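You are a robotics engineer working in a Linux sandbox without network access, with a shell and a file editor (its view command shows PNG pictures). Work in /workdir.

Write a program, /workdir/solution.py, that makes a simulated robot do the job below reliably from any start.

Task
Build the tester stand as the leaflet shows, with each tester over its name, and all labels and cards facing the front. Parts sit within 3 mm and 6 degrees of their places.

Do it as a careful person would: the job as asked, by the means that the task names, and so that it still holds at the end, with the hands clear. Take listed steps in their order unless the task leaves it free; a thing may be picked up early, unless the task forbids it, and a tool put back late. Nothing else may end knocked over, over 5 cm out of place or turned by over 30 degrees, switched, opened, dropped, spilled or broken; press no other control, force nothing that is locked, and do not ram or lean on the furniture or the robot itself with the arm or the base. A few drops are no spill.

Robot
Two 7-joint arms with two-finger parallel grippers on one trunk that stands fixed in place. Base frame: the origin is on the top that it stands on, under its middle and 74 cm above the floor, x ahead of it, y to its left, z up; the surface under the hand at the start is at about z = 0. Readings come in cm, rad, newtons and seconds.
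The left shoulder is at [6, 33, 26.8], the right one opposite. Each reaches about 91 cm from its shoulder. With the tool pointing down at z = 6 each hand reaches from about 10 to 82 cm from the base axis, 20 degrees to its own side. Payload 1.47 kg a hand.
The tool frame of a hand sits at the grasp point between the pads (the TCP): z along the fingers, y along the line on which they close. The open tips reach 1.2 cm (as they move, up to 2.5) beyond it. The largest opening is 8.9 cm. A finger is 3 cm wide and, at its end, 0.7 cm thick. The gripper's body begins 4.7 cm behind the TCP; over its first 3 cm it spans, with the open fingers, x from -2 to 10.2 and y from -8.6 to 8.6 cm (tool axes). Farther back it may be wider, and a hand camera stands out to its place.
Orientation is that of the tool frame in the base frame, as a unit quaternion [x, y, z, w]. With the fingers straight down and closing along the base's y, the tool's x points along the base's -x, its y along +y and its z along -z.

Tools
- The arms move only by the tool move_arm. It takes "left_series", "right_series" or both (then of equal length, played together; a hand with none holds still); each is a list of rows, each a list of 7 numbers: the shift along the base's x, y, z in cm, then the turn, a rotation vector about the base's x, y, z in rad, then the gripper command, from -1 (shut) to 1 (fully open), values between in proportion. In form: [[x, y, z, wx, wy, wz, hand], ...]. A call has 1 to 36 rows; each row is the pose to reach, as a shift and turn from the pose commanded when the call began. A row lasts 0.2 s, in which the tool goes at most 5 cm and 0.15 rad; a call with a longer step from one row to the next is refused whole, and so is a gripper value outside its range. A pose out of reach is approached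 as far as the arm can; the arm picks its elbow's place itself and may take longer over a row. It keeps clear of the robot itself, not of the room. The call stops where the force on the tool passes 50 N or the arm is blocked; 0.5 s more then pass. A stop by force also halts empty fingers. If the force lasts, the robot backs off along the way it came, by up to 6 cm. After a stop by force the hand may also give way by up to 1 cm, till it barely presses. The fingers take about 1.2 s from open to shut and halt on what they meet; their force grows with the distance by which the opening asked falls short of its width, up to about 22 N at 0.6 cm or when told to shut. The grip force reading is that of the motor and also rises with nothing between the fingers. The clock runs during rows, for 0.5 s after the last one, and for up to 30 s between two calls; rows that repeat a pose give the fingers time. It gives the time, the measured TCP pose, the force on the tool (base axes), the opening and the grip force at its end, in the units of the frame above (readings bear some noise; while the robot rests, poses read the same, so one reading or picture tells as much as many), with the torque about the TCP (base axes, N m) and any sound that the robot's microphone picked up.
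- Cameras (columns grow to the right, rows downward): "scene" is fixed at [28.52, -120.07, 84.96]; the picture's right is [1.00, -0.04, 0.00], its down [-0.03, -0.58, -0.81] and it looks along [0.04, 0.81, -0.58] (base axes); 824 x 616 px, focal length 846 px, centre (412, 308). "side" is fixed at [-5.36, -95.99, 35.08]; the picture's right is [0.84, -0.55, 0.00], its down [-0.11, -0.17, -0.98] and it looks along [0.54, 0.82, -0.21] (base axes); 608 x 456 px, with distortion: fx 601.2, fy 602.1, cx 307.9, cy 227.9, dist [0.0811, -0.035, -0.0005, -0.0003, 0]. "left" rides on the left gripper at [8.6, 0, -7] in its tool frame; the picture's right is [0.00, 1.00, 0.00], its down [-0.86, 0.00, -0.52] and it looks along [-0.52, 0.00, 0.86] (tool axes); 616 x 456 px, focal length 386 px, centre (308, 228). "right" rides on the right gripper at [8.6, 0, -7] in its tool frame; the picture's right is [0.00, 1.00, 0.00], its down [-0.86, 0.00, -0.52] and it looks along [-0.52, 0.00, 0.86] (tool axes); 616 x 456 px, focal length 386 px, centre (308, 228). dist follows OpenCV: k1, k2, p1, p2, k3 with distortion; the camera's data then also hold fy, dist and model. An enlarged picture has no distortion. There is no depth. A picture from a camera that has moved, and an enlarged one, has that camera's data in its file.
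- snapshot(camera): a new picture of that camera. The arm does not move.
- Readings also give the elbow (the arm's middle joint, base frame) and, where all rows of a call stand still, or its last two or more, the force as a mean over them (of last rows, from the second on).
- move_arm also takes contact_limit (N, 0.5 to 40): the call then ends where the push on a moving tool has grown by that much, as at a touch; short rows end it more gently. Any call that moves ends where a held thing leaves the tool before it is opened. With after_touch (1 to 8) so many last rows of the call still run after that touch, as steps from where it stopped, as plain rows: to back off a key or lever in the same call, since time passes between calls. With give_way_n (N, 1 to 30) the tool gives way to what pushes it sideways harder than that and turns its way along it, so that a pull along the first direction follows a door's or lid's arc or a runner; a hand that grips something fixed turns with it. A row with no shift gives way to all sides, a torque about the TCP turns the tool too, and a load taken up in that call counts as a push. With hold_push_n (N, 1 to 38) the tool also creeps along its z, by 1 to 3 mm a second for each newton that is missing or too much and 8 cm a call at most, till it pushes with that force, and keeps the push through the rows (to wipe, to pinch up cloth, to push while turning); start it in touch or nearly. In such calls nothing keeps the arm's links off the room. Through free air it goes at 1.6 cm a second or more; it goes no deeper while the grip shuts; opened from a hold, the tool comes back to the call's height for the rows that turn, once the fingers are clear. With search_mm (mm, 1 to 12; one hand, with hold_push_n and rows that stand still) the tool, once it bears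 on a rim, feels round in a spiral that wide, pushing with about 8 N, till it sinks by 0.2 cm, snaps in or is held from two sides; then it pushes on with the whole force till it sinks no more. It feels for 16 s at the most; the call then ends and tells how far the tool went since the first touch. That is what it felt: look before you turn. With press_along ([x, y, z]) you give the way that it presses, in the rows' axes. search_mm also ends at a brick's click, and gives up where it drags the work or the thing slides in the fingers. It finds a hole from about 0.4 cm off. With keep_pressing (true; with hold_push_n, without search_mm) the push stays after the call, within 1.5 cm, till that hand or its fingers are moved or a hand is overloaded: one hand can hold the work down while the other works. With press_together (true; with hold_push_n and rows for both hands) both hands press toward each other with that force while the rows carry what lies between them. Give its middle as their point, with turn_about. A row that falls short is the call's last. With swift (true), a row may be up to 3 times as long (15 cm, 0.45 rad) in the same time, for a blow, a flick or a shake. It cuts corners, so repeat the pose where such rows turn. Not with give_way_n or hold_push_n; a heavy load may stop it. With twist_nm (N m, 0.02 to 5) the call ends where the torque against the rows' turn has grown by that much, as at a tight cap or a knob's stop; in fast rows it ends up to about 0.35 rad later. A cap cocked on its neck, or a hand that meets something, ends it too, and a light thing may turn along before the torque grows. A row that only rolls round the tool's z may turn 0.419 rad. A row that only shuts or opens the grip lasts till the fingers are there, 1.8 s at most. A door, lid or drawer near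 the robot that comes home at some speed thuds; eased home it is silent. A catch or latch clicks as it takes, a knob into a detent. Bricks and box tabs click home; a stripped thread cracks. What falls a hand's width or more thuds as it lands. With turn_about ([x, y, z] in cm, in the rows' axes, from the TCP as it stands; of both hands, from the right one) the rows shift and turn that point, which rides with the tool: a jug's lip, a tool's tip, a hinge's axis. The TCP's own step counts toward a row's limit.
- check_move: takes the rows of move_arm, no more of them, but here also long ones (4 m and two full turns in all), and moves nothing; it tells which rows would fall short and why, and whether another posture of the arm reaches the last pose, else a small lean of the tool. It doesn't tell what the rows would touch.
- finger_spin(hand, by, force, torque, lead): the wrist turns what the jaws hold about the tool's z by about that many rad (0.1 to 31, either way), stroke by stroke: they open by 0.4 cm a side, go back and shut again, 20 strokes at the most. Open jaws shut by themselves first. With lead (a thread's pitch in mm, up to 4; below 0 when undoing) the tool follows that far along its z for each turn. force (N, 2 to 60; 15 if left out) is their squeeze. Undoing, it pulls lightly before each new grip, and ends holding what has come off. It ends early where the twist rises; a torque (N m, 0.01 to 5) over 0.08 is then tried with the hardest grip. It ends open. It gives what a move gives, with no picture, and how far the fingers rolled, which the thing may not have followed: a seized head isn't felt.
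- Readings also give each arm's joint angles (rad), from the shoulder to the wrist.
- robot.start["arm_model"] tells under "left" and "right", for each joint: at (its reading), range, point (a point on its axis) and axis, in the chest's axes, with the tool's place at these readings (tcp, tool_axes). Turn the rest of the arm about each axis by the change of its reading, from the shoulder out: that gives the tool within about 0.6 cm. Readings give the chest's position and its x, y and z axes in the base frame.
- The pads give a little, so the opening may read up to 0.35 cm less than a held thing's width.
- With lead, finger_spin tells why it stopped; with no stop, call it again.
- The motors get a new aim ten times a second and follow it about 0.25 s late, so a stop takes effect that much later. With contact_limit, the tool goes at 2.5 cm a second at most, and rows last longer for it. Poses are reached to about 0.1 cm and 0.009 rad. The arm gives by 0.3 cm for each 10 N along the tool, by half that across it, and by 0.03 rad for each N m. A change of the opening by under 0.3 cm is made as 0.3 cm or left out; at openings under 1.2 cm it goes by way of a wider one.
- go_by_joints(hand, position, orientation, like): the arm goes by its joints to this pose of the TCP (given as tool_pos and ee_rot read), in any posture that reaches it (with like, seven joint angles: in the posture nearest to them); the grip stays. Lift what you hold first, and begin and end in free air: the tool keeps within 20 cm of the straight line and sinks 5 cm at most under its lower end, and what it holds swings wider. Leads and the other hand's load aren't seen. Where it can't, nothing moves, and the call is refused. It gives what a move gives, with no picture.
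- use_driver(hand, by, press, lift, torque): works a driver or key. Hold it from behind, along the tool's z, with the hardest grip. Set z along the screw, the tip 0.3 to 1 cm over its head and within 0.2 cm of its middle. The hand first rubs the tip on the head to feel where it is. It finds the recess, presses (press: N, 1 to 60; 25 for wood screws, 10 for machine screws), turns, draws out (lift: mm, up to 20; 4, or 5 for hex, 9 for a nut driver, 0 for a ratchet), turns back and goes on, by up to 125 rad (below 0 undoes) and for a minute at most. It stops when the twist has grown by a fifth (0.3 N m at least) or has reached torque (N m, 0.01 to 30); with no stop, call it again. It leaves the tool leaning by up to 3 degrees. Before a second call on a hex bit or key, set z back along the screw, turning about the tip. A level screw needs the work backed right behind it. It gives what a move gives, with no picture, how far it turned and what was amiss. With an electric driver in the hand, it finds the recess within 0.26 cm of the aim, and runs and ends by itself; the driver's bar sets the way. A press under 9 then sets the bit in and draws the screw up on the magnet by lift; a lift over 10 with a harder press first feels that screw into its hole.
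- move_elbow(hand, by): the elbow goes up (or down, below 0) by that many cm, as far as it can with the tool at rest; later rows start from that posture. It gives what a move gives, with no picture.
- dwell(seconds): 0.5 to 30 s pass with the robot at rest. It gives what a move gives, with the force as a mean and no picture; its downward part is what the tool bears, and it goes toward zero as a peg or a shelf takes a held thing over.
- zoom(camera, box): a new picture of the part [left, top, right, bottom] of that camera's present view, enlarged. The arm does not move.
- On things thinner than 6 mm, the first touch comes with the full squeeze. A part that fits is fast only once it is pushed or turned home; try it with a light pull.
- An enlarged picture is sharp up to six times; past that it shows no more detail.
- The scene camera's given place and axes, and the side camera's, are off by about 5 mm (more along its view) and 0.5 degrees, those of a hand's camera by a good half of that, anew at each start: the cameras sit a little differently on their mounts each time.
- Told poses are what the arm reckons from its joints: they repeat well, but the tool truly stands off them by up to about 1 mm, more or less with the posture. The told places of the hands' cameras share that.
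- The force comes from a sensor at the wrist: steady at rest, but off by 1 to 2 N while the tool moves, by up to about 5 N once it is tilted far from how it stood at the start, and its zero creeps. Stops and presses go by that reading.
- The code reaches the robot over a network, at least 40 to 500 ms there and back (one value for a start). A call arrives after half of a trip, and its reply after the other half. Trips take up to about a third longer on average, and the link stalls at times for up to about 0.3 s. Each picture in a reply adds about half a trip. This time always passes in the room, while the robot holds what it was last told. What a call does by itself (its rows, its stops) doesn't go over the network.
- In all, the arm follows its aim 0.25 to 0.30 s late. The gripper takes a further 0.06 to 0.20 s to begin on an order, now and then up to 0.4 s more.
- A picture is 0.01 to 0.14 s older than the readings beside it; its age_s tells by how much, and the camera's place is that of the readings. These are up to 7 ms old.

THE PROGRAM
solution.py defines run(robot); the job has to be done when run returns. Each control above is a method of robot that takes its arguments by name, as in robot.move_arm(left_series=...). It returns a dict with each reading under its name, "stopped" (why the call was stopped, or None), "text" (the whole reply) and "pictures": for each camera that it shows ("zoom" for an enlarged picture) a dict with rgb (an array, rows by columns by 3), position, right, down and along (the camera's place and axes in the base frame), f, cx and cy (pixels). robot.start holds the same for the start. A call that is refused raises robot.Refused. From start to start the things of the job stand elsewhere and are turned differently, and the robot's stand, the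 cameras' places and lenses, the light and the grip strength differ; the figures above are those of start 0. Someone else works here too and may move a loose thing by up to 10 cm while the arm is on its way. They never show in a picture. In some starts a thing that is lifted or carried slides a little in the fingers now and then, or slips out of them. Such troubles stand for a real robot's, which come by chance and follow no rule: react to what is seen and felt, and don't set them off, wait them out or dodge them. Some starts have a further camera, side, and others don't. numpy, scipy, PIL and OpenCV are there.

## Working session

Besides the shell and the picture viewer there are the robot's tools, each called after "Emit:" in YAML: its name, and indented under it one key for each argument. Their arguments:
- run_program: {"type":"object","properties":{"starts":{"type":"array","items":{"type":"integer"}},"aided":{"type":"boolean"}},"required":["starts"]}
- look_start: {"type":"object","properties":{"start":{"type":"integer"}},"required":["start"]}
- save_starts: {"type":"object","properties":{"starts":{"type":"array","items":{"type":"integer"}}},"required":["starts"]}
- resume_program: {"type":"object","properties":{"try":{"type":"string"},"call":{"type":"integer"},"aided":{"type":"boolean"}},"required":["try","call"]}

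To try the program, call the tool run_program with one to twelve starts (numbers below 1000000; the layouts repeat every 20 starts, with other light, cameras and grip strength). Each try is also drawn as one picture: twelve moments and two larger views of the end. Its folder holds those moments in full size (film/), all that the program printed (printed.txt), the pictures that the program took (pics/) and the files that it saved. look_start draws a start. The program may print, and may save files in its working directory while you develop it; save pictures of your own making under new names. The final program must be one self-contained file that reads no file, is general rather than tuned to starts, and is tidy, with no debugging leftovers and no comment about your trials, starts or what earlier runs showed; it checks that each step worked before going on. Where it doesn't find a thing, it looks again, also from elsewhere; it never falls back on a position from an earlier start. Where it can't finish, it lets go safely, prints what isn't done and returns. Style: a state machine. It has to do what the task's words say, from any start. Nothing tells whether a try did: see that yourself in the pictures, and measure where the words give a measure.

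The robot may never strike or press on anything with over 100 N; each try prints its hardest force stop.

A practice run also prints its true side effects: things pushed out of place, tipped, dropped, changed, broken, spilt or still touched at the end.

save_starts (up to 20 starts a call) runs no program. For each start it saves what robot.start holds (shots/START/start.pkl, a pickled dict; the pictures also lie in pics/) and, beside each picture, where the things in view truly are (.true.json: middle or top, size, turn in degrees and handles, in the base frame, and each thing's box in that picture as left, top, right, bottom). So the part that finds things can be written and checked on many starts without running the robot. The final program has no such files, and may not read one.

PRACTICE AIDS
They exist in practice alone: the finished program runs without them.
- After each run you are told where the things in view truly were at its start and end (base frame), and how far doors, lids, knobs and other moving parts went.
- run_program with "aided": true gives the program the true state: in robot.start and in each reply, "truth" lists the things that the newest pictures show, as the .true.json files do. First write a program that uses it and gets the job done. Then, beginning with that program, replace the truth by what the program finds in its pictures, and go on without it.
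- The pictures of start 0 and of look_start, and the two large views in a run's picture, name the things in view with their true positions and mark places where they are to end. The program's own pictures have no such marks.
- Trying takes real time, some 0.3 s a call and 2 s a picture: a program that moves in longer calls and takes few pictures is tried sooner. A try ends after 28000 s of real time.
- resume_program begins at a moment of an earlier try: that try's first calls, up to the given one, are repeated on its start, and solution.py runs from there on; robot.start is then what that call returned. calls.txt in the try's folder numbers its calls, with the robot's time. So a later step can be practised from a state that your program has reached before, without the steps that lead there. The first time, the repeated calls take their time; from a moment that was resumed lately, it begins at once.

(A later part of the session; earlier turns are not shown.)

```bash
cd /workdir && wc -l src/* dev/*.py && cat src/a_* src/b_* src/d_*
```

```text
    82 src/a_geometry.py
   248 src/b_shapes.py
   189 src/d_fit.py
   252 src/e_parts.py
   168 src/f_robot.py
   129 src/g_find.py
   209 src/h_plan.py
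    88 src/i_move.py
   233 src/j_eyes.py
   282 src/k_job.py
    12 dev/aid.py
     9 dev/build.py
    24 dev/c1.py
    14 dev/c2.py
    21 dev/c3.py
    11 dev/c4.py
    18 dev/c5.py
    99 dev/dbg.py
    56 dev/dv.py
     3 dev/ed.py
  1982 dev/keep_013.py
    61 dev/lib.py
    33 dev/m1.py
    30 dev/m2.py
    33 dev/m3.py
    14 dev/mont.py
    17 dev/p1.py
    28 dev/p2.py
    24 dev/p3.py
    16 dev/p4.py
    20 dev/p5.py
    11 dev/p6.py
    48 dev/plib.py
    11 dev/r1.py
    18 dev/r2.py
    15 dev/rect.py
    14 dev/t1.py
    19 dev/t2.py
    10 dev/t3.py
    13 dev/t4.py
    12 dev/t5.py
  4576 total
import collections
import contextlib
import functools
import itertools
from dataclasses import dataclass

import cv2
import numpy as np
from scipy.spatial.transform import Rotation

EX, EY, EZ = np.eye(3)


# ---------------------------------------------------------------- rigid motions
# A pose is a 4 x 4 matrix in cm; angles are in degrees unless named otherwise.

def pose(at=(0, 0, 0), turn=None):
    T = np.eye(4)
    T[:3, 3] = at
    if turn is not None:
        T[:3, :3] = turn
    return T


def shift(x=0.0, y=0.0, z=0.0):
    return pose((x, y, z))


def spin(axis, degrees):
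    return pose(turn=Rotation.from_rotvec(np.radians(degrees) * np.asarray(axis, float)).as_matrix())


def twist(x):
    """The pose for a shift and a rotation vector (rad)."""
    return pose(x[:3], Rotation.from_rotvec(x[3:]).as_matrix())


def inverse(T):
    return pose(-T[:3, :3].T @ T[:3, 3], T[:3, :3].T)


def carry(T, points):
    return np.asarray(points, float) @ T[:3, :3].T + T[:3, 3]


def step_between(A, B):
    """Shift and rotation vector (rad), in base axes, that lead from pose A to pose B."""
    return np.r_[B[:3, 3] - A[:3, 3], Rotation.from_matrix(B[:3, :3] @ A[:3, :3].T).as_rotvec()]


def stepped(A, step):
    return pose(A[:3, 3] + step[:3], Rotation.from_rotvec(step[3:]).as_matrix() @ A[:3, :3])


def apart(A, B):
    """Distance and angle between two poses."""
    step = step_between(A, B)
    return np.linalg.norm(step[:3]), np.degrees(np.linalg.norm(step[3:]))


def raised(T, dz):
    return shift(z=dz) @ T


def heading(T):
    return np.degrees(np.arctan2(T[1, 0], T[0, 0]))


def tilt(T):
    return np.degrees(np.arccos(np.clip(T[2, 2], -1, 1)))


def levelled(T, z):
    return pose((T[0, 3], T[1, 3], z)) @ spin(EZ, heading(T))


def unit(v):
    return v / np.maximum(np.linalg.norm(v, axis=-1, keepdims=True), 1e-9)


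def dot(a, b):
    return np.sum(a * b, axis=-1)


# ---------------------------------------------------------------- shapes
# A shape's frame lies in the middle of its foot: x to the right as seen from the front,
# y to the back, z up.

EDGE_PITCH = 0.25


def oval(a, b, power, angles):
    c, s = np.cos(angles), np.sin(angles)
    r = (np.abs(c) ** power + np.abs(s) ** power) ** (-1 / power)
    return np.stack([a * r * c, b * r * s], axis=-1)


def box_span(start, ray, low, high):
    """Where the lines start + t * ray enter and leave a box."""
    ray = np.where(np.abs(ray) < 1e-9, 1e-9, ray)
    t0, t1 = (low - start) / ray, (high - start) / ray
    return np.minimum(t0, t1).max(axis=-1), np.maximum(t0, t1).min(axis=-1)


def box_distance(points, low, high):
    beyond = np.maximum(low - points, points - high)
    return np.linalg.norm(np.maximum(beyond, 0), axis=-1) + np.minimum(beyond.max(axis=-1), 0)


def box_skin(low, high, pitch):
    """Points on the faces of a box."""
    lines = [np.linspace(a, b, int(np.ceil(abs(b - a) / pitch)) + 1) for a, b in zip(low, high)]
    grid = np.stack(np.meshgrid(*lines, indexing="ij"), axis=-1)
    outer = np.ones(grid.shape[:3], bool)
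    outer[1:-1, 1:-1, 1:-1] = False
    return grid[outer]


class Blocks:
    """A shape made of boxes with rounded edges and of holes with chamfered mouths."""

    def __init__(self):
        self.boxes = []
        self.edges = np.zeros((0, 15))

    def add_edge(self, points, tangent, normal_a, normal_b, radius=0.0, weight=1.0, detail=0.0):
        """An edge between two faces. One of a hole has a detail: the width it takes to tell it."""
        columns = [np.broadcast_to(v, points.shape) for v in (points, tangent, normal_a, normal_b)]
        extras = np.broadcast_to([radius, weight, detail], (len(points), 3))
        self.edges = np.vstack([self.edges, np.hstack(columns + [extras])])

    def add_line(self, a, b, normal_a, normal_b, radius=0.0, weight=1.0, detail=0.0):
        length = np.linalg.norm(b - a)
        count = max(2, int(length / EDGE_PITCH + 0.5))
        trim = min(0.3 * length, 0.08 + radius)
        along = np.linspace(trim, length - trim, count)[:, None]
        self.add_edge(a + along * unit(b - a), unit(b - a), normal_a, normal_b, radius, weight, detail)

    def add_box(self, size, at=(0, 0, 0), radius=0.0, weight=1.0, foot_weight=0.3):
        half = np.array(size) / 2
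        middle = np.array(at) + EZ * half[2]
        self.boxes.append((middle - half, middle + half))
        axes = np.eye(3)
        for i, j, k in ((0, 1, 2), (1, 0, 2), (2, 0, 1)):
            for sj, sk in itertools.product((-1, 1), repeat=2):
                centre = middle + sj * half[j] * axes[j] + sk * half[k] * axes[k]
                share = foot_weight if k == 2 and sk < 0 else 1.0
                self.add_line(centre - half[i] * axes[i], centre + half[i] * axes[i],
                              sj * axes[j], sk * axes[k], radius, weight * share)
        return self

    def add_square_hole(self, at, size, chamfer):
        half = np.array(size) / 2
        for (i, out), side in itertools.product(((0, EX), (1, EY)), (-1, 1)):
            along, slope = np.cross(EZ, out), unit(EZ - side * out)
            for grow, depth, other, detail in ((chamfer, 0, EZ, chamfer), (0, chamfer, -side * out, 1.0)):
                centre = np.array(at) + side * out * (half[i] + grow) - EZ * depth
                reach = along * (half[1 - i] + grow)
                self.add_line(centre - reach, centre + reach, slope, other, detail=detail)
        return self

    def add_oval_hole(self, at, size, power, chamfer):
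        angles = np.linspace(0, 2 * np.pi, 48, endpoint=False)
        ring = np.c_[oval(size[0] / 2, size[1] / 2, power, angles), np.zeros(len(angles))]
        tangent = unit(np.roll(ring, -1, 0) - np.roll(ring, 1, 0))
        out = np.cross(tangent, EZ)
        self.add_edge(ring + at + chamfer * out, tangent, unit(EZ - out), EZ, detail=chamfer)
        self.add_edge(ring + at - chamfer * EZ, tangent, unit(EZ - out), -out, detail=1.0)
        return self

    @property
    def bounds(self):
        return np.min([b[0] for b in self.boxes], 0), np.max([b[1] for b in self.boxes], 0)

    def contour(self, eye, focal):
        """Points of the edges seen from the eye, the direction across each, and their weights."""
        points, tangent, a, b = (self.edges[:, i:i + 3] for i in (0, 3, 6, 9))
        radius, weight, detail = self.edges[:, 12:13], self.edges[:, 13], self.edges[:, 14]
        ray = unit(eye - points)
        sees_a, sees_b = dot(a, ray) > 0, dot(b, ray) > 0
        across = unit(np.cross(ray, tangent))
        across *= np.where(dot(across, a + b) < 0, -1, 1)[:, None]
        inner = sees_a & sees_b
        points = points + radius * (np.where(inner[:, None], unit(a + b), across) - a - b)
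        weight = weight * np.where(inner & (radius[:, 0] > 0), 0.3, 1.0)
        keep = (sees_a | sees_b) & (np.abs(dot(ray, tangent)) < 0.985)
        resolved = detail * focal > 3 * np.linalg.norm(eye - points, axis=1)
        keep &= np.where(detail > 0, resolved | ~inner, ~self.hides(points, eye, -0.02 - 0.3 * radius.max()))
        return points[keep], across[keep], weight[keep]

    def hides(self, points, eye, margin):
        hidden = np.zeros(len(points), bool)
        for low, high in self.boxes:
            enter, leave = box_span(points, eye - points, low - margin, high + margin)
            hidden |= (enter < leave) & (leave > 0) & (enter < 1)
        return hidden

    def distance(self, points):
        return np.min([box_distance(points, low, high) for low, high in self.boxes], axis=0)

    def hull(self):
        return np.vstack([box_skin(low, high, 1.0) for low, high in self.boxes])

    def surface(self, eye):
        """Points that lie well within the shape's outline."""
        low, high = self.boxes[0]
        return low + (high - low) * np.array(list(itertools.product((0.12, 0.37, 0.63, 0.88), (0.15, 0.85), (0.55, 0.85))))

    def face_depth(self, x, z):
        return np.full_like(x, self.bounds[1][1])


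class Bottle:
    """A shape with oval sections, given as rows of height, half width and half depth."""

    def __init__(self, sections, power, cap_from, cap_power):
        self.sections = np.array(sections, float)
        self.power, self.cap_from, self.cap_power = power, cap_from, cap_power
        top = self.sections[-1, 0]
        corner = np.array([*self.sections[:, 1:].max(axis=0), top])
        self.bounds = corner * [-1, -1, 0], corner
        self.boxes = [self.bounds]
        run = np.r_[0, np.cumsum(np.linalg.norm(np.diff(self.sections, axis=0), axis=1))]
        stops = np.linspace(0, run[-1], int(top / 0.1))
        z, a, b = (np.interp(stops, run, column)[:, None] for column in self.sections.T)
        angles = np.linspace(0, 2 * np.pi, 64, endpoint=False)
        rings = oval(a, b, self.power_at(z), angles)
        self.skin = np.dstack([rings, np.broadcast_to(z, rings.shape[:2])])
        around = np.roll(self.skin, -1, 1) - np.roll(self.skin, 1, 1)
        self.normals = unit(np.cross(around, np.gradient(self.skin, axis=0)))
        self.normals[0], self.normals[-1] = -EZ, EZ
        a, b = self.half_widths(cap_from)
        self.seam = np.c_[oval(a, b, self.power_at(cap_from), angles[::2]), np.full(32, cap_from)]

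    def power_at(self, z):
        return np.interp(z, [self.cap_from - 1, self.cap_from], [self.power, self.cap_power])

    def half_widths(self, z):
        return (np.interp(z, self.sections[:, 0], self.sections[:, i]) for i in (1, 2))

    def contour(self, eye, focal):
        facing = dot(self.normals, unit(eye - self.skin))
        points, across, weights = [], [], []
        for axis, weight in ((0, 0.7), (1, 0.4)):
            ahead = [np.roll(v, -1, axis) for v in (facing, self.skin, self.normals)]
            turns = facing * ahead[0] < 0
            turns[-1] &= axis == 1
            share = (facing[turns] / (facing[turns] - ahead[0][turns]))[:, None]
            points.append(self.skin[turns] * (1 - share) + ahead[1][turns] * share)
            across.append(unit(self.normals[turns] * (1 - share) + ahead[2][turns] * share))
            weights.append(np.full(len(share), weight))
        tangent, ray = unit(np.roll(self.seam, -1, 0) - np.roll(self.seam, 1, 0)), unit(eye - self.seam)
        front = dot(np.cross(tangent, EZ), ray) > 0.15
        points.append(self.seam[front])
        across.append(unit(np.cross(ray, tangent))[front])
        weights.append(np.ones(front.sum()))
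        points, across, weights = (np.concatenate(v) for v in (points, across, weights))
        keep = ~self.hides(points, eye, -0.05)
        return points[keep], across[keep], weights[keep]

    def hides(self, points, eye, margin):
        low, high = self.bounds
        enter, leave = box_span(points, eye - points, low - margin, high + margin)
        enter = np.maximum(enter, 0)
        hidden = enter < leave
        t = np.linspace(enter[hidden], leave[hidden], 24)[..., None]
        x, y, z = np.moveaxis(points[hidden] + t * (eye - points[hidden]), -1, 0)
        a, b = (np.maximum(w + margin, 1e-3) for w in self.half_widths(z))
        power = self.power_at(z)
        hidden[hidden] = (np.abs(x / a) ** power + np.abs(y / b) ** power < 1).any(axis=0)
        return hidden

    def distance(self, points):
        x, y, z = np.moveaxis(points, -1, 0)
        a, b = self.half_widths(np.clip(z, 0.3, self.bounds[1][2] - 0.3))
        power = self.power_at(z)
        level = np.maximum((np.abs(x / a) ** power + np.abs(y / b) ** power) ** (1 / power), 1e-6)
        beyond = np.stack([0.9 * np.hypot(x, y) * (1 - 1 / level), np.maximum(-z, z - self.bounds[1][2])])
        return np.linalg.norm(np.maximum(beyond, 0), axis=0) + np.minimum(beyond.max(axis=0), 0)

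    def hull(self):
        return np.vstack([self.skin[:-1:8, ::4].reshape(-1, 3), self.skin[-1, ::4]])

    def surface(self, eye):
        points, normals = (v[4::6, ::5].reshape(-1, 3) for v in (self.skin, self.normals))
        points = points[dot(normals, unit(eye - points)) > 0.35]
        return points[~self.hides(points, eye, -0.05)]

    def face_depth(self, x, z):
        a, b = self.half_widths(z)
        return b * np.maximum(1 - np.abs(x / a) ** self.power, 0) ** (1 / self.power)


OPEN = 8.9
CAMERA_BOXES = [((3.5, -0.6, -12.8), (8.2, 0.6, -9.0)), ((8.4, -1.2, -7.1), (9.9, 1.2, -6.5)),
                ((7.5, -1.2, -7.8), (10.3, 1.2, -7.1)), ((7.5, -1.2, -9.9), (10.7, 1.2, -7.8))]


def finger_tip(width):
    """How far the finger tips reach beyond the TCP at an opening."""
    return np.sqrt(5.5 ** 2 - (width / 2 - 0.82) ** 2) - 3.0


@functools.lru_cache(maxsize=None)
def gripper_boxes(width):
    """The gripper as boxes in its tool frame, the two fingers first."""
    tip, half = finger_tip(width), width / 2
    boxes = [((-1.5, half, tip - 4.1), (1.5, half + 0.65, tip)),
             ((-0.8, half, tip - 4.1), (0.8, half + 1.3, tip - 0.8)),
             ((-1.4, half, -4.8), (1.4, half + 1.6, tip - 4.1))]
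    joint, elbow = np.array([0, half + 1.2, tip - 4.6]), np.array([0, 4.55 + 0.42 * width, tip - 6.7 - 0.17 * width])
    for a, b in ((joint, elbow), (elbow, np.array([0, 4.0, -8.5]))):
        boxes += [(middle - (0.75, 0.55, 0.55), middle + (0.75, 0.55, 0.55)) for middle in np.linspace(a, b, 6)]
    boxes = [box for low, high in boxes
             for box in ((low, high), ((low[0], -high[1], low[2]), (high[0], -low[1], high[2])))]
    boxes += [((-2.0, -5.1, -8.2), (3.0, 5.1, -4.7)), ((-2.6, -3.5, -8.2), (3.3, 3.5, -6.5)),
              ((-2.8, -5.1, -15.0), (3.2, 5.1, -8.2)), ((-3.7, -3.7, -26.0), (3.7, 3.7, -8.2)),
              ((-5.5, -1.7, -11.9), (-3.2, 1.7, -8.2)), *CAMERA_BOXES]
    return [(np.array(low), np.array(high)) for low, high in boxes]


@functools.lru_cache(maxsize=None)
def gripper_skin(width, pitch=0.7):
    return np.vstack([box_skin(low, high, pitch) for low, high in gripper_boxes(width)])


def gripper_shape(width, with_camera):
    shape = Blocks()
    shape.boxes = gripper_boxes(round(width, 1))[:None if with_camera else -len(CAMERA_BOXES)]
    return shape


# ---------------------------------------------------------------- fitting shapes to pictures

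class Placed:
    """Anything whose pose T can be estimated: a thing, a camera's mount or an arm's error."""

    def __init__(self, T=None, shape=None):
        self.T = np.eye(4) if T is None else T
        self.shape = shape

    def hides(self, points, eye, margin):
        back = inverse(self.T)
        return self.shape.hides(carry(back, points), carry(back, eye), margin)


class Mount(Placed):
    """How a camera truly sits on its hand and, once it is calibrated, how it renders white."""

    def __init__(self):
        super().__init__()
        self.white = None


class View:
    """One picture, the pose of its camera and the parts of the robot that may hide things."""

    def __init__(self, picture, mount=None, error=None, hands=()):
        self.rgb = np.asarray(picture["rgb"], np.float32)
        self.f, self.centre = picture["f"], np.array([picture["cx"], picture["cy"]]) - 0.5
        self.size = np.array(self.rgb.shape[1::-1])
        axes = np.column_stack([picture[key] for key in ("right", "down", "along")])
        self.told = pose(picture["position"], Rotation.from_matrix(axes).as_matrix())
        self.mount, self.error, self.hands = mount or Mount(), error or Placed(), list(hands)
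        self.blurs = {}

    @property
    def camera(self):
        return self.error.T @ self.told @ self.mount.T

    def project(self, points):
        """Pixels and depths of points in the base frame."""
        local = carry(inverse(self.camera), points)
        depth = np.maximum(local[..., 2], 1e-3)
        return self.centre + self.f * local[..., :2] / depth[..., None], depth

    def rays(self, pixels):
        flat = (np.asarray(pixels, float) - self.centre) / self.f
        return np.concatenate([flat, np.ones_like(flat[..., :1])], axis=-1) @ self.camera[:3, :3].T

    def within(self, pixels, border=0.0):
        return np.all((pixels >= border) & (pixels <= self.size - 1 - border), axis=-1)

    def blurred(self, sigma):
        sigma = 0.7 * 2 ** max(0, round(np.log2(sigma / 0.7)))
        if sigma not in self.blurs:
            self.blurs[sigma] = cv2.GaussianBlur(self.rgb, (0, 0), sigma)
        return self.blurs[sigma]

    def slope(self, points):
        """How the pixels of points change with their places: n x 2 x 3."""
        pixels, depth = self.project(points)
        axes = self.camera[:3, :3].T
        return (self.f * axes[:2] - (pixels - self.centre)[..., None] * axes[2]) / depth[:, None, None]


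def sample(image, pixels):
    flat = np.asarray(pixels, np.float32).reshape(-1, 2)
    padded = np.zeros((len(flat) // 1024 + 1, 1024, 2), np.float32)
    padded.reshape(-1, 2)[:len(flat)] = flat
    values = cv2.remap(image, padded, None, cv2.INTER_LINEAR, borderMode=cv2.BORDER_REPLICATE)
    return values.reshape(-1, *image.shape[2:])[:len(flat)].reshape(pixels.shape[:-1] + image.shape[2:])


class EdgeMatch:
    """The edges that a picture shows near the contour of a thing, up to reach (cm) away."""

    TAPS, PEAKS = 29, 4

    def __init__(self, view, thing, reach, others):
        self.view, self.thing = view, thing
        eye = view.camera[:3, 3]
        local, across, weight = thing.shape.contour(carry(inverse(thing.T), eye), view.f)
        points = carry(thing.T, local)
        pixels, depth = view.project(points)
        keep = view.within(pixels, 4) & (depth > 3)
        for other in view.hands + [other for other in others if other is not thing]:
            keep[keep] = ~other.hides(points[keep], eye, 0.06)
        self.local, self.weight, self.pixels = local[keep], weight[keep], pixels[keep]
        self.scale = view.f / depth[keep]
        if len(self.local):
            self.normal = unit((across[keep] @ thing.T[:3, :3].T @ view.camera[:3, :3])[:, :2])
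            self.find_peaks(reach)

    def find_peaks(self, reach):
        half = self.TAPS // 2
        self.span = np.maximum(reach * self.scale, 2.0)
        step = np.maximum(self.span / (half - 2), 0.5)
        sideways = self.normal[:, ::-1] * [1, -1] * np.maximum(0.04 * self.scale, 0.7)[:, None]
        offsets = np.arange(-half, half + 1) * step[:, None]
        line = self.pixels[:, None] + offsets[..., None] * self.normal[:, None]
        image = self.view.blurred(0.7 * np.median(step))
        profile = np.mean([sample(image, line + k * sideways[:, None]) for k in range(-2, 3)], axis=0)
        change = np.linalg.norm(profile[:, 2:] - profile[:, :-2], axis=-1) / np.minimum(step, 1)[:, None]
        change /= np.sqrt(np.maximum(profile[:, 1:-1].mean(axis=-1), 30) / 130)
        before, middle, after = change[:, :-2], change[:, 1:-1], change[:, 2:]
        peak = (middle > before) & (middle >= after) & self.view.within(line[:, 2:-2], 1)
        best = np.argsort(-middle * peak, axis=1)[:, :self.PEAKS]
        before, middle, after, peak, offsets = (np.take_along_axis(v, best, 1) for v in (
            before, middle, after, peak, offsets[:, 2:-2]))
        bend = np.minimum(before - 2 * middle + after, -1e-6)
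        self.found = offsets + step[:, None] * np.clip(0.5 * (before - after) / bend, -0.5, 0.5)
        floor = np.maximum(7.0, 0.25 * middle[:, :1])
        self.belief = peak * middle ** 3 / (middle ** 3 + floor ** 3)

    def gaps(self, width):
        """For each point, the way (px) to its likely edge and the trust in that edge."""
        points = carry(self.thing.T, self.local)
        way = self.found - dot(self.view.project(points)[0] - self.pixels, self.normal)[:, None]
        odds = self.belief * np.exp(-0.5 * (way / width[:, None]) ** 2)
        total = odds.sum(axis=1)
        return points, dot(odds, way) / np.maximum(total, 1e-9), total / (total + 0.15)


def fit(views, things, free, reaches=(0.6, 0.3, 0.15, 0.1), others=()):
    """Adjusts the poses in free till the things' contours lie on the pictures' edges.

    free maps each pose holder to its likely error (3 shifts in cm, 3 turns in degrees), in its
    own frame or, given as a pair, in another frame. Returns the remaining errors likewise.
    """
    holders = list(free)
    frames = [free[h][1] if isinstance(free[h], tuple) and len(free[h]) == 2 else h.T for h in holders]
    spreads = [free[h][0] if isinstance(free[h], tuple) and len(free[h]) == 2 else free[h] for h in holders]
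    units = np.tile([1, 1, 1] + [np.pi / 180] * 3, len(holders))
    prior = np.diag((np.maximum(np.concatenate(spreads), 1e-4) * units) ** -2.0)
    starts = [inverse(frame) @ holder.T for frame, holder in zip(frames, holders)]
    x, normal = np.zeros(len(prior)), prior
    for reach in reaches:
        matches = [EdgeMatch(view, thing, reach, [*things, *others]) for view in views for thing in things]
        for share in (0.6, 0.45, 0.3, 0.22, 0.22):
            normal, pull = prior.copy(), -prior @ x
            for match in matches:
                if not len(match.local):
                    continue
                view, width = match.view, np.maximum(share * match.span, 0.7)
                points, way, trust = match.gaps(width)
                slope = np.einsum("ni,nij->nj", match.normal, view.slope(points))
                rows = np.zeros((len(points), len(x)))
                for holder, sign, outer in ((match.thing, 1, np.eye(4)), (view.error, -1, np.eye(4)),
                                            (view.mount, -1, view.error.T @ view.told)):
                    if holder in free:
                        i = 6 * holders.index(holder)
                        frame = outer @ frames[i // 6] @ pose(x[i:i + 3])
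                        rows[:, i:i + 3] = sign * slope @ frame[:3, :3]
                        rows[:, i + 3:i + 6] = sign * np.cross(points - frame[:3, 3], slope) @ frame[:3, :3]
                weight = trust * match.weight / (1.0 + (0.03 * match.scale) ** 2 + width ** 2)
                normal += rows.T @ (rows * weight[:, None])
                pull += rows.T @ (way * weight)
            x += np.linalg.solve(normal, pull)
            for i, holder in enumerate(holders):
                holder.T = frames[i] @ twist(x[6 * i:6 * i + 6]) @ starts[i]
    errors = np.sqrt(np.diag(np.linalg.inv(normal))) / units
    return {holder: errors[6 * i:6 * i + 6] for i, holder in enumerate(holders)}


def support(views, thing, others=(), slack=0.05):
    """The share of a thing's visible contour that lies on edges of the pictures."""
    got = total = 0.0
    for view in views:
        match = EdgeMatch(view, thing, 3 * slack, others)
        if len(match.local):
            close = np.abs(match.found) < np.maximum(slack * match.scale, 1.0)[:, None]
            got += match.weight @ np.minimum(1.5 * (match.belief * close).max(axis=1), 1)
            total += match.weight.sum()
    return got / max(total, 10.0)


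def best_fit(views, thing, tries, others, enough):
    """Fits a thing from each try (pose, likely error, reaches) till one is good enough. Returns the best support."""
    best, best_pose = 0.0, thing.T
    for thing.T, spread, reaches in tries:
        fit(views, [thing], {thing: spread}, reaches, others)
        score = support(views, thing, others)
        if score > best + 0.015:
            best, best_pose = score, thing.T
        if best > enough:
            break
    thing.T = best_pose
    return best
```

```bash
cd /workdir && cat src/e_* src/f_*
```

```text
# ---------------------------------------------------------------- the kit

STAND_TOP = 2.4
BACK_ROW, MIDDLE_ROW, FRONT_ROW = 4.23, -0.19, -4.4
SOCKET_X, POCKET_X = 9.18, 7.22
CHAMFER = 0.125
FINGERS_DOWN = pose(turn=[[0, -1, 0], [-1, 0, 0], [0, 0, -1]])

# Colours as shares of the stand's white.
SLATE, GOLD, YELLOW, PLUM = (0.32, 0.38, 0.44), (0.76, 0.61, 0.27), (0.75, 0.64, 0.17), (0.23, 0.11, 0.17)
WINE, BROWN, SKY, WHITE = (0.29, 0.13, 0.16), (0.5, 0.35, 0.24), (0.31, 0.4, 0.48), (0.72, 0.73, 0.74)
ORANGE, GREEN, PAPER = (0.53, 0.29, 0.17), (0.27, 0.37, 0.34), (0.64, 0.61, 0.55)


@dataclass
class Grasp:
    """The tool's pose in a part's frame, the width between the pads and how much it is disliked."""
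    tool: np.ndarray
    width: float
    cost: float

    @property
    def approach_opening(self):
        return round(min(self.width + 1.8, OPEN), 1)

    @property
    def release_opening(self):
        return round(self.width + 1.0, 1)


def grasps(widths, points, bite, leans):
    """Pinches at the given points, bite cm up the pads, leaning about the line on which they close.

    widths maps the hand's turn (0: its camera in front) to the part's width there and a cost.
    A point is an offset from the part's axis toward the camera, a height and a cost.
    """
    found = []
    for (turn, (width, cost)), (offset, height, extra), lean in itertools.product(widths.items(), points, leans):
        tool = spin(EZ, turn) @ shift(0, -offset, height) @ spin(EX, lean) @ FINGERS_DOWN @ shift(z=bite - finger_tip(width))
        found.append(Grasp(tool, width, cost + extra + abs(lean) / 40))
    return found


def both_ways(width, depth, depth_cost):
    return {0: (width, 0), 180: (width, 0), 90: (depth, depth_cost), 270: (depth, depth_cost)}


class Thing(Placed):
    """Something in the room, with the latest pictures that showed it where it is now.

    colours maps each colour that it has to the range of heights at which it shows.
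    """

    def __init__(self, name, shape, T=None, colours=()):
        super().__init__(T, shape)
        self.name, self.known, self.views = name, False, []
        self.colours = colours if isinstance(colours, dict) else dict.fromkeys(colours, (-np.inf, np.inf))
        self.corners = np.array(list(itertools.product(*zip(*shape.bounds))))
        self.height = shape.bounds[1][2]

    def skin(self):
        return self.shape.hull()

    def middle(self):
        return carry(self.T, EZ * self.height / 2)


class Part(Thing):
    """A thing with a seat in the stand's frame, which it enters at the height of the mouth.

    label gives the half width and the range of heights of the writing on its front, if it has one.
    It is let go drop above its seat.
    """

    def __init__(self, name, shape, seat, mouth, holds, colours=(), label=None, drop=0.0):
        super().__init__(name, shape, colours=colours)
        self.seat, self.depth, self.grasps = pose(seat), mouth - seat[2], holds
        self.label, self.drop = label, drop
        self.stands_alone = self.corners[-1, 1] > 0.5
        self.on_stand = None

    @property
    def seated(self):
        return self.on_stand is not None

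    def label_points(self, face, count):
        """A grid on the front (face 1) or back (face -1), where the writing would be."""
        half_width, low, high = self.label
        x, z = np.meshgrid(np.linspace(-half_width, half_width, count), np.linspace(low, high, count))
        return np.stack([x, -face * self.shape.face_depth(x, z), z], axis=-1)


def make_stand():
    shape = Blocks().add_box((22.4, 11.2, STAND_TOP), radius=0.13, foot_weight=0.1)
    for side in (-1, 1):
        shape.add_square_hole((side * SOCKET_X, BACK_ROW, STAND_TOP), (1.66, 1.46), CHAMFER)
    shape.add_square_hole((0, MIDDLE_ROW, STAND_TOP), (5.92, 4.52), CHAMFER)
    shape.add_square_hole((0, FRONT_ROW, STAND_TOP), (7.19, 0.29), CHAMFER)
    shape.add_oval_hole((-POCKET_X, MIDDLE_ROW, STAND_TOP), (4.08, 2.35), 2.68, CHAMFER)
    shape.add_oval_hole((POCKET_X, MIDDLE_ROW, STAND_TOP), (4.43, 2.67), 3.18, CHAMFER)
    return Thing("stand", shape)


def make_card_board():
    shape = Blocks().add_box((20, 17, 0.8), radius=0.15, foot_weight=0.1)
    for size, at in (((18.9, 1.76, 3.0), (0, 6.22)), ((8.2, 1.8, 1.3), (0, -5.8)),
                     ((2.8, 2.6, 2.1), (-6.5, -0.5)), ((2.8, 2.6, 2.1), (6.5, -0.5))):
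        shape.add_box(size, (*at, 0.8), 0.12, weight=0.1 if size[0] > 10 else 0.3, foot_weight=0.1)
    return Thing("card board", shape, colours=[SLATE])


def make_tester_board():
    return Thing("tester board", Blocks().add_box((18, 17, 0.6), radius=0.15, foot_weight=0.1), colours=[SLATE])


def make_backdrop():
    """The space behind the work that the hands keep out of, for the sake of what stands there."""
    shape = Blocks()
    shape.boxes = [(np.array([x, -90, -1]), np.array([70, 90, z]))
                   for x, z in ((1.5, 7.2), (6, 11.8), (10, 15), (12.5, 19), (15.5, 23), (18.5, 27))]
    return Thing("backdrop", shape)


def make_trunk():
    shape = Blocks().add_box((10.6, 10.6, 7.9)).add_box((19.4, 5.4, 2.2), (-2.4, 0, 7.9))
    for z in range(10, 40, 3):
        shape.add_box((6.0, 4.6, 3.0), (-0.5 * (z - 8), 0, z))
    return Thing("trunk", shape)


def make_post(name, side):
    shape = Blocks().add_box((0.56, 0.42, 10), weight=0.5, foot_weight=1)
    for flange in (-1, 1):
        shape.add_box((1.6, 0.49, 10), (0, flange * 0.455, 0), 0.08, foot_weight=1)
    holds = grasps(both_ways(1.6, 1.4, 0.3), [(0, 8.2, 0)], 1.7, (0, 15, -15, 30, -30, 45, -45))
    return Part(name, shape, (side * SOCKET_X, BACK_ROW, 0.4), STAND_TOP, holds)


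def make_header():
    shape = Blocks().add_box((17.6, 0.3, 17.0))
    shape.add_line(np.array([-8.8, -0.15, 0.5]), np.array([8.8, -0.15, 0.5]), -EY, -EY)
    holds = grasps({90: (0.3, 0), 270: (0.3, 0)}, [(0, 15.0, 0)], 2.0, (0, -12, 12, -24))
    return Part("header card", shape, (0, BACK_ROW, STAND_TOP), 10.6, holds, [PLUM, PAPER], (6.0, 12.4, 16.2))


def make_ticket():
    shape = Blocks().add_box((7.0, 0.2, 3.8), foot_weight=1)
    points = [(x, 3.3, abs(x) / 4) for x in (2.0, -2.0, 2.4, -2.4, 2.8, -2.8)]
    holds = grasps({90: (0.2, 0), 270: (0.2, 0)}, points, 0.6, (12, -12, 18, -18, 24, -24, 30, -30))
    return Part("price ticket", shape, (0, FRONT_ROW, 1.4), STAND_TOP, holds, [YELLOW, PAPER], (2.6, 1.9, 3.4), 0.5)


def make_plinth():
    shape = Blocks().add_box((5.8, 4.4, 3.2), radius=0.16, foot_weight=0.7)
    shape.add_oval_hole((0, 0, 3.2), (4.13, 2.645), 2.7, CHAMFER)
    holds = grasps(both_ways(5.8, 4.4, 0), [(0, 2.3, 0), (0, 2.7, 0.3)], 0.9, (0, 11, 15, -15, 22, 30, -30, 45, -45))
    holds += grasps(both_ways(5.8, 4.4, 0), [(0.8, 2.7, 0.5)], 0.9, (7,))
    return Part("plinth", shape, (0, MIDDLE_ROW, 1.6), STAND_TOP, holds, [GOLD])


def make_tester(name, shape, body, cap, seat, mouth, hold_height):
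    near = np.abs(shape.sections[:, 0] - hold_height) < 1.5
    width, depth = np.round(2 * shape.sections[near, 1:].max(axis=0), 1)
    holds = grasps(both_ways(width, depth, 0), [(0, hold_height, 0)], 1.7,
                   (0, 12, 15, -15, 20, 25, 30, -30, 35, -38, 45, -45, 60, -60))
    colours = {body: (0, shape.cap_from), cap: (shape.cap_from, np.inf)}
    return Part(name, shape, seat, mouth, holds, colours, (1.0, 0.3 * shape.bounds[1][2], 0.58 * shape.bounds[1][2]))


NIGHT_LOTION = Bottle([(0, 1.77, 1.06), (0.12, 1.86, 1.14), (0.4, 1.93, 1.21), (1.5, 1.99, 1.24), (5.0, 2.02, 1.25),
                       (6.6, 2.0, 1.25), (7.4, 1.96, 1.23), (7.9, 1.87, 1.2), (8.25, 1.68, 1.19), (8.55, 1.33, 1.12),
                       (8.75, 1.07, 1.07), (10.45, 1.02, 1.02), (10.55, 1.0, 1.0), (10.6, 0.88, 0.88)], 2.62, 8.72, 2.0)
HAND_LOTION = Bottle([(0, 1.78, 0.91), (0.12, 1.88, 1.0), (0.4, 1.94, 1.07), (1.5, 1.96, 1.11), (3.0, 1.94, 1.09),
                      (4.2, 1.85, 1.08), (5.4, 1.83, 1.06), (6.6, 1.85, 1.02), (7.4, 1.9, 1.0), (8.0, 1.94, 1.02),
                      (8.6, 1.79, 1.0), (9.2, 1.57, 0.97), (9.53, 1.35, 0.96), (9.65, 1.11, 0.8), (9.72, 0.44, 0.28)],
                     2.62, 7.88, 2.3)
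FOOT_TALC = Bottle([(0, 1.88, 0.99), (0.12, 2.07, 1.18), (0.4, 2.16, 1.28), (1.3, 2.12, 1.28), (2.5, 2.06, 1.27),
                    (3.3, 1.93, 1.19), (4.1, 1.8, 1.14), (4.8, 1.71, 1.11), (5.4, 1.72, 1.1), (6.0, 1.93, 1.19),
                    (6.6, 2.05, 1.29), (8.27, 2.03, 1.29), (8.4, 1.95, 1.21), (8.47, 0.58, 0.43)], 2.84, 6.56, 2.23)


class Kit:
    """The things of the job; parts lists them in the order of the leaflet's steps."""

    def __init__(self):
        self.stand, self.card_board, self.tester_board = make_stand(), make_card_board(), make_tester_board()
        self.backdrop, self.trunk = make_backdrop(), make_trunk()
        self.posts = [make_post("right post", 1), make_post("left post", -1)]
        self.header, self.plinth, self.ticket = make_header(), make_plinth(), make_ticket()
        self.testers = [
            make_tester("night lotion", NIGHT_LOTION, WINE, BROWN, (0, MIDDLE_ROW, 3.3), 4.8, 6.3),
            make_tester("foot talc", FOOT_TALC, SKY, WHITE, (POCKET_X, MIDDLE_ROW, 0.9), STAND_TOP, 7.3),
            make_tester("hand lotion", HAND_LOTION, ORANGE, GREEN, (-POCKET_X, MIDDLE_ROW, 0.9), STAND_TOP, 7.6)]
        self.parts = [*self.posts, self.header, self.plinth, *self.testers, self.ticket]
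        self.holders = {self.posts[0]: shift(6.5, -0.5, 0.8), self.posts[1]: shift(-6.5, -0.5, 0.8),
                        self.header: shift(0, 6.22, 0.8), self.ticket: shift(0, -5.8, 0.8)}

    def things(self, *but):
        return [thing for thing in (self.stand, self.card_board, self.tester_board, *self.parts)
                if thing.known and thing not in but]

    def obstacles(self, *but):
        bases = [carry(base.T, base.corners) for base in self.things(*self.parts)]
        self.backdrop.T = shift(max((corners[:, 0].max() for corners in bases), default=38.0))
        return self.things(*but) + [self.backdrop, self.trunk]

    def home(self, part):
        return self.card_board if part in self.holders else self.tester_board

    def likely_place(self, thing):
        if isinstance(thing, Part) and self.home(thing).known:
            return self.home(thing).middle()
        board = self.home(thing) if isinstance(thing, Part) else thing
        return np.array([27.0, {self.stand: 0, self.card_board: 26, self.tester_board: -24}[board], 0])

    def floor(self, thing, places):
        """The heights of the tops that a thing would rest on with its middle over the places."""
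        heights = np.zeros(np.shape(places)[:-1])
        for base in self.things(*self.parts) if isinstance(thing, Part) else ():
            top = base.shape.boxes[0][1]
            heights = np.where(np.all(np.abs(carry(inverse(base.T), places)[..., :2]) < top[:2], axis=-1), top[2], heights)
        return heights

    def sockets(self, part):
        """The poses that a holder or the stand would give a part."""
        kin = self.posts if part in self.posts else [part]
        return ([self.card_board.T @ self.holders[p] for p in kin if p in self.holders and self.card_board.known]
                + [self.stand.T @ p.seat for p in kin if p in self.parts and self.stand.known])

    def mates(self, part):
        """The parts that take a part up."""
        return {self.header: self.posts, self.testers[0]: [self.plinth]}.get(part, [])

    def seat_line(self, part, like):
        """The seat of a part, the same way round as a given pose, under the mouth as that really is."""
        seat = self.stand.T @ part.seat
        mates = [mate for mate in self.mates(part) if mate.seated]
        if mates:
            tops = np.array([carry(mate.T, EZ * mate.height) for mate in mates])
            seat[:2, 3] = tops.mean(axis=0)[:2]
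            if len(tops) == 2:
                across = carry(inverse(seat), tops[0]) - carry(inverse(seat), tops[1])
                seat = seat @ spin(EZ, np.degrees(np.arctan(across[1] / across[0])))
        return seat if seat[:3, 0] @ like[:3, 0] > 0 else seat @ spin(EZ, 180)

    def follow_stand(self):
        for part in self.parts:
            if part.seated:
                part.T = self.stand.T @ part.on_stand


# ---------------------------------------------------------------- the robot

SIDES = ("left", "right")
ROWS_PER_CALL = 36
WRIST = 24.7
ELBOW_HEIGHT = 50.0


class Trouble(Exception):
    """A step did not work as meant."""


def other(side):
    return SIDES[1 - SIDES.index(side)]


def wrapped(degrees):
    return (degrees + 180) % 360 - 180


def hand_yaw(tool):
    """The hand's turn about the vertical; 0 with its camera toward the robot."""
    return np.degrees(np.arctan2(-tool[0, 1], tool[1, 1]))


def hand_pose(at, yaw=0.0, lean=0.0):
    return pose(at) @ spin(EZ, yaw - 90) @ spin(EX, lean) @ FINGERS_DOWN


@dataclass
class Leg:
    """A straight move of the tool, during which it turns about the vertical by the given angle."""
    start: np.ndarray
    end: np.ndarray
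    turn: float = 0.0

    def poses(self, shares):
        rest = step_between(self.start, pose(self.end[:3, 3], (spin(EZ, -self.turn) @ self.end)[:3, :3]))
        poses = [stepped(self.start, share * rest) for share in shares]
        for share, T in zip(shares, poses):
            T[:3, :3] = spin(EZ, share * self.turn)[:3, :3] @ T[:3, :3]
        return poses

    def count(self, cm, degrees):
        rest = apart(self.start, spin(EZ, -self.turn) @ self.end)[1]
        return int(max(apart(self.start, self.end)[0] / cm, (abs(self.turn) + rest) / degrees)) + 1

    def even(self, cm, degrees):
        count = self.count(cm, degrees)
        return self.poses(np.arange(1, count + 1) / count)

    def eased(self, cm, degrees):
        count = self.count(cm, degrees)
        pace = np.minimum(1, (1 + np.minimum(np.arange(count + 2), np.arange(count + 2)[::-1])) / 3)
        return self.poses(np.cumsum(pace) / pace.sum()) + [self.end]


class Rig:
    """The two arms and their cameras."""

    def __init__(self, robot):
        self.robot, self.reply = robot, robot.start
        self.opening = {side: OPEN for side in SIDES}
        self.mount = {side: Mount() for side in SIDES}
        self.lens, self.on_tool, self.shoulder, self.roll_sign = {}, {}, {}, {}
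        for side in SIDES:
            self.lens[side] = View(robot.start["pictures"][side])
            self.on_tool[side] = inverse(self.tool(side)) @ self.lens[side].told
            model = robot.start["arm_model"][side]
            self.shoulder[side] = np.add(robot.start["chest position"], model["point"][0])
            self.roll_sign[side] = -np.sign(np.dot(model["axis"][6], self.tool(side)[:3, 2]))

    def tool(self, side):
        return pose(self.reply[side + "_tool_pos"], Rotation.from_quat(self.reply[side + "_ee_rot"]).as_matrix())

    def width(self, side):
        return float(np.clip(self.reply[side + "_grip_width"], 0, OPEN))

    def roll(self, side):
        return np.degrees(self.reply[side + "_joint angles"][6])

    def rows(self, side, start, poses):
        rows, last = [], np.zeros(3)
        for T in poses:
            step = step_between(start, T)
            options = step[3:] + 2 * np.pi * np.outer((0, -1, 1), unit(step[3:]))
            last = options[np.argmin(np.linalg.norm(options - last, axis=1))]
            rows.append([*map(float, step[:3]), *map(float, last), 2 * self.opening[side] / OPEN - 1])
        return rows

    def reaches(self, side, legs):
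        poses = [T for leg in legs for T in leg.even(25, 50)]
        try:
            reply = self.robot.check_move(**{side + "_series": self.rows(side, self.tool(side), poses)})
        except self.robot.Refused:
            return False
        return "fall short" not in reply["text"]

    def play(self, side, poses, **options):
        """Moves through the poses, one a row. Returns why the arm stopped early, or None."""
        start = self.tool(side)
        while poses:
            count = sum(1 for _ in itertools.takewhile(lambda T: apart(start, T)[1] < 165, poses[:ROWS_PER_CALL]))
            rows = self.rows(side, start, poses[:count])
            self.reply = self.robot.move_arm(**{side + "_series": rows}, **options)
            start, poses = poses[count - 1], poses[count:]
            if self.reply["stopped"]:
                return self.reply["stopped"]
            distance, angle = apart(start, self.tool(side))
            if distance > 0.8 or angle > 3:
                return "fell short"
        return None

    def follow(self, side, legs, pace=4.0):
        stopped = self.play(side, [T for leg in legs for T in leg.eased(pace, 7.5)])
        sag = ELBOW_HEIGHT - self.reply[side + "_elbow"][2]
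        if sag > 8 and not stopped:
            self.reply = self.robot.move_elbow(hand=side, by=float(sag))
        return stopped

    def weight(self, side):
        return -self.reply[side + "_contact_force"][2]

    def feel(self, side, target, pace, force):
        """Goes straight to the target, pace cm a row, but no further than a touch."""
        return self.play(side, Leg(self.tool(side), target).even(pace, 3), contact_limit=force)

    def go_by_joints(self, side, target):
        try:
            self.reply = self.robot.go_by_joints(
                hand=side, position=target[:3, 3].tolist(),
                orientation=Rotation.from_matrix(target[:3, :3]).as_quat().tolist(),
                like=list(self.robot.start[side + "_joint angles"]))
        except self.robot.Refused as refusal:
            raise Trouble(f"the {side} arm can't get out of the way") from refusal

    def grip(self, side, opening):
        self.opening[side] = opening
        self.play(side, [self.tool(side)])

    def viewpoint(self, side, target, distance, yaw, lean, off_axis=0.0):
        """The tool pose at which the camera has the target that far away, off_axis degrees from its middle."""
        turn = hand_pose((0, 0, 0), yaw, lean)
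        seen = carry(self.on_tool[side] @ spin(EX, off_axis), EZ * distance)
        return pose(target - carry(turn, seen)) @ turn

    def view(self, side, picture, error):
        hands = [Placed(self.tool(s), gripper_shape(self.width(s), s != side)) for s in SIDES]
        return View(picture, self.mount[side], error, hands)

    def snapshot(self, side, error=None):
        return self.view(side, self.robot.snapshot(camera=side)["pictures"][side], error)

    def close_up(self, side, points, margin=1.0, error=None):
        """An enlarged picture of what surrounds the points."""
        lens = self.lens[side]
        lens.told, lens.mount = self.tool(side) @ self.on_tool[side], self.mount[side]
        pixels, depth = lens.project(np.atleast_2d(points))
        pad = margin * lens.f / np.median(depth)
        low, high = np.clip([pixels.min(axis=0) - pad, pixels.max(axis=0) + pad], 0, lens.size)
        size = lens.size * np.clip(np.max((high - low) / lens.size), 1 / 6, 1)
        if size[0] > 0.9 * lens.size[0]:
            return self.snapshot(side, error)
        corner = np.clip((low + high - size) / 2, 0, lens.size - size)
        reply = self.robot.zoom(camera=side, box=[int(v) for v in (*corner, *(corner + size))])
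        return self.view(side, reply["pictures"]["zoom"], error)
```

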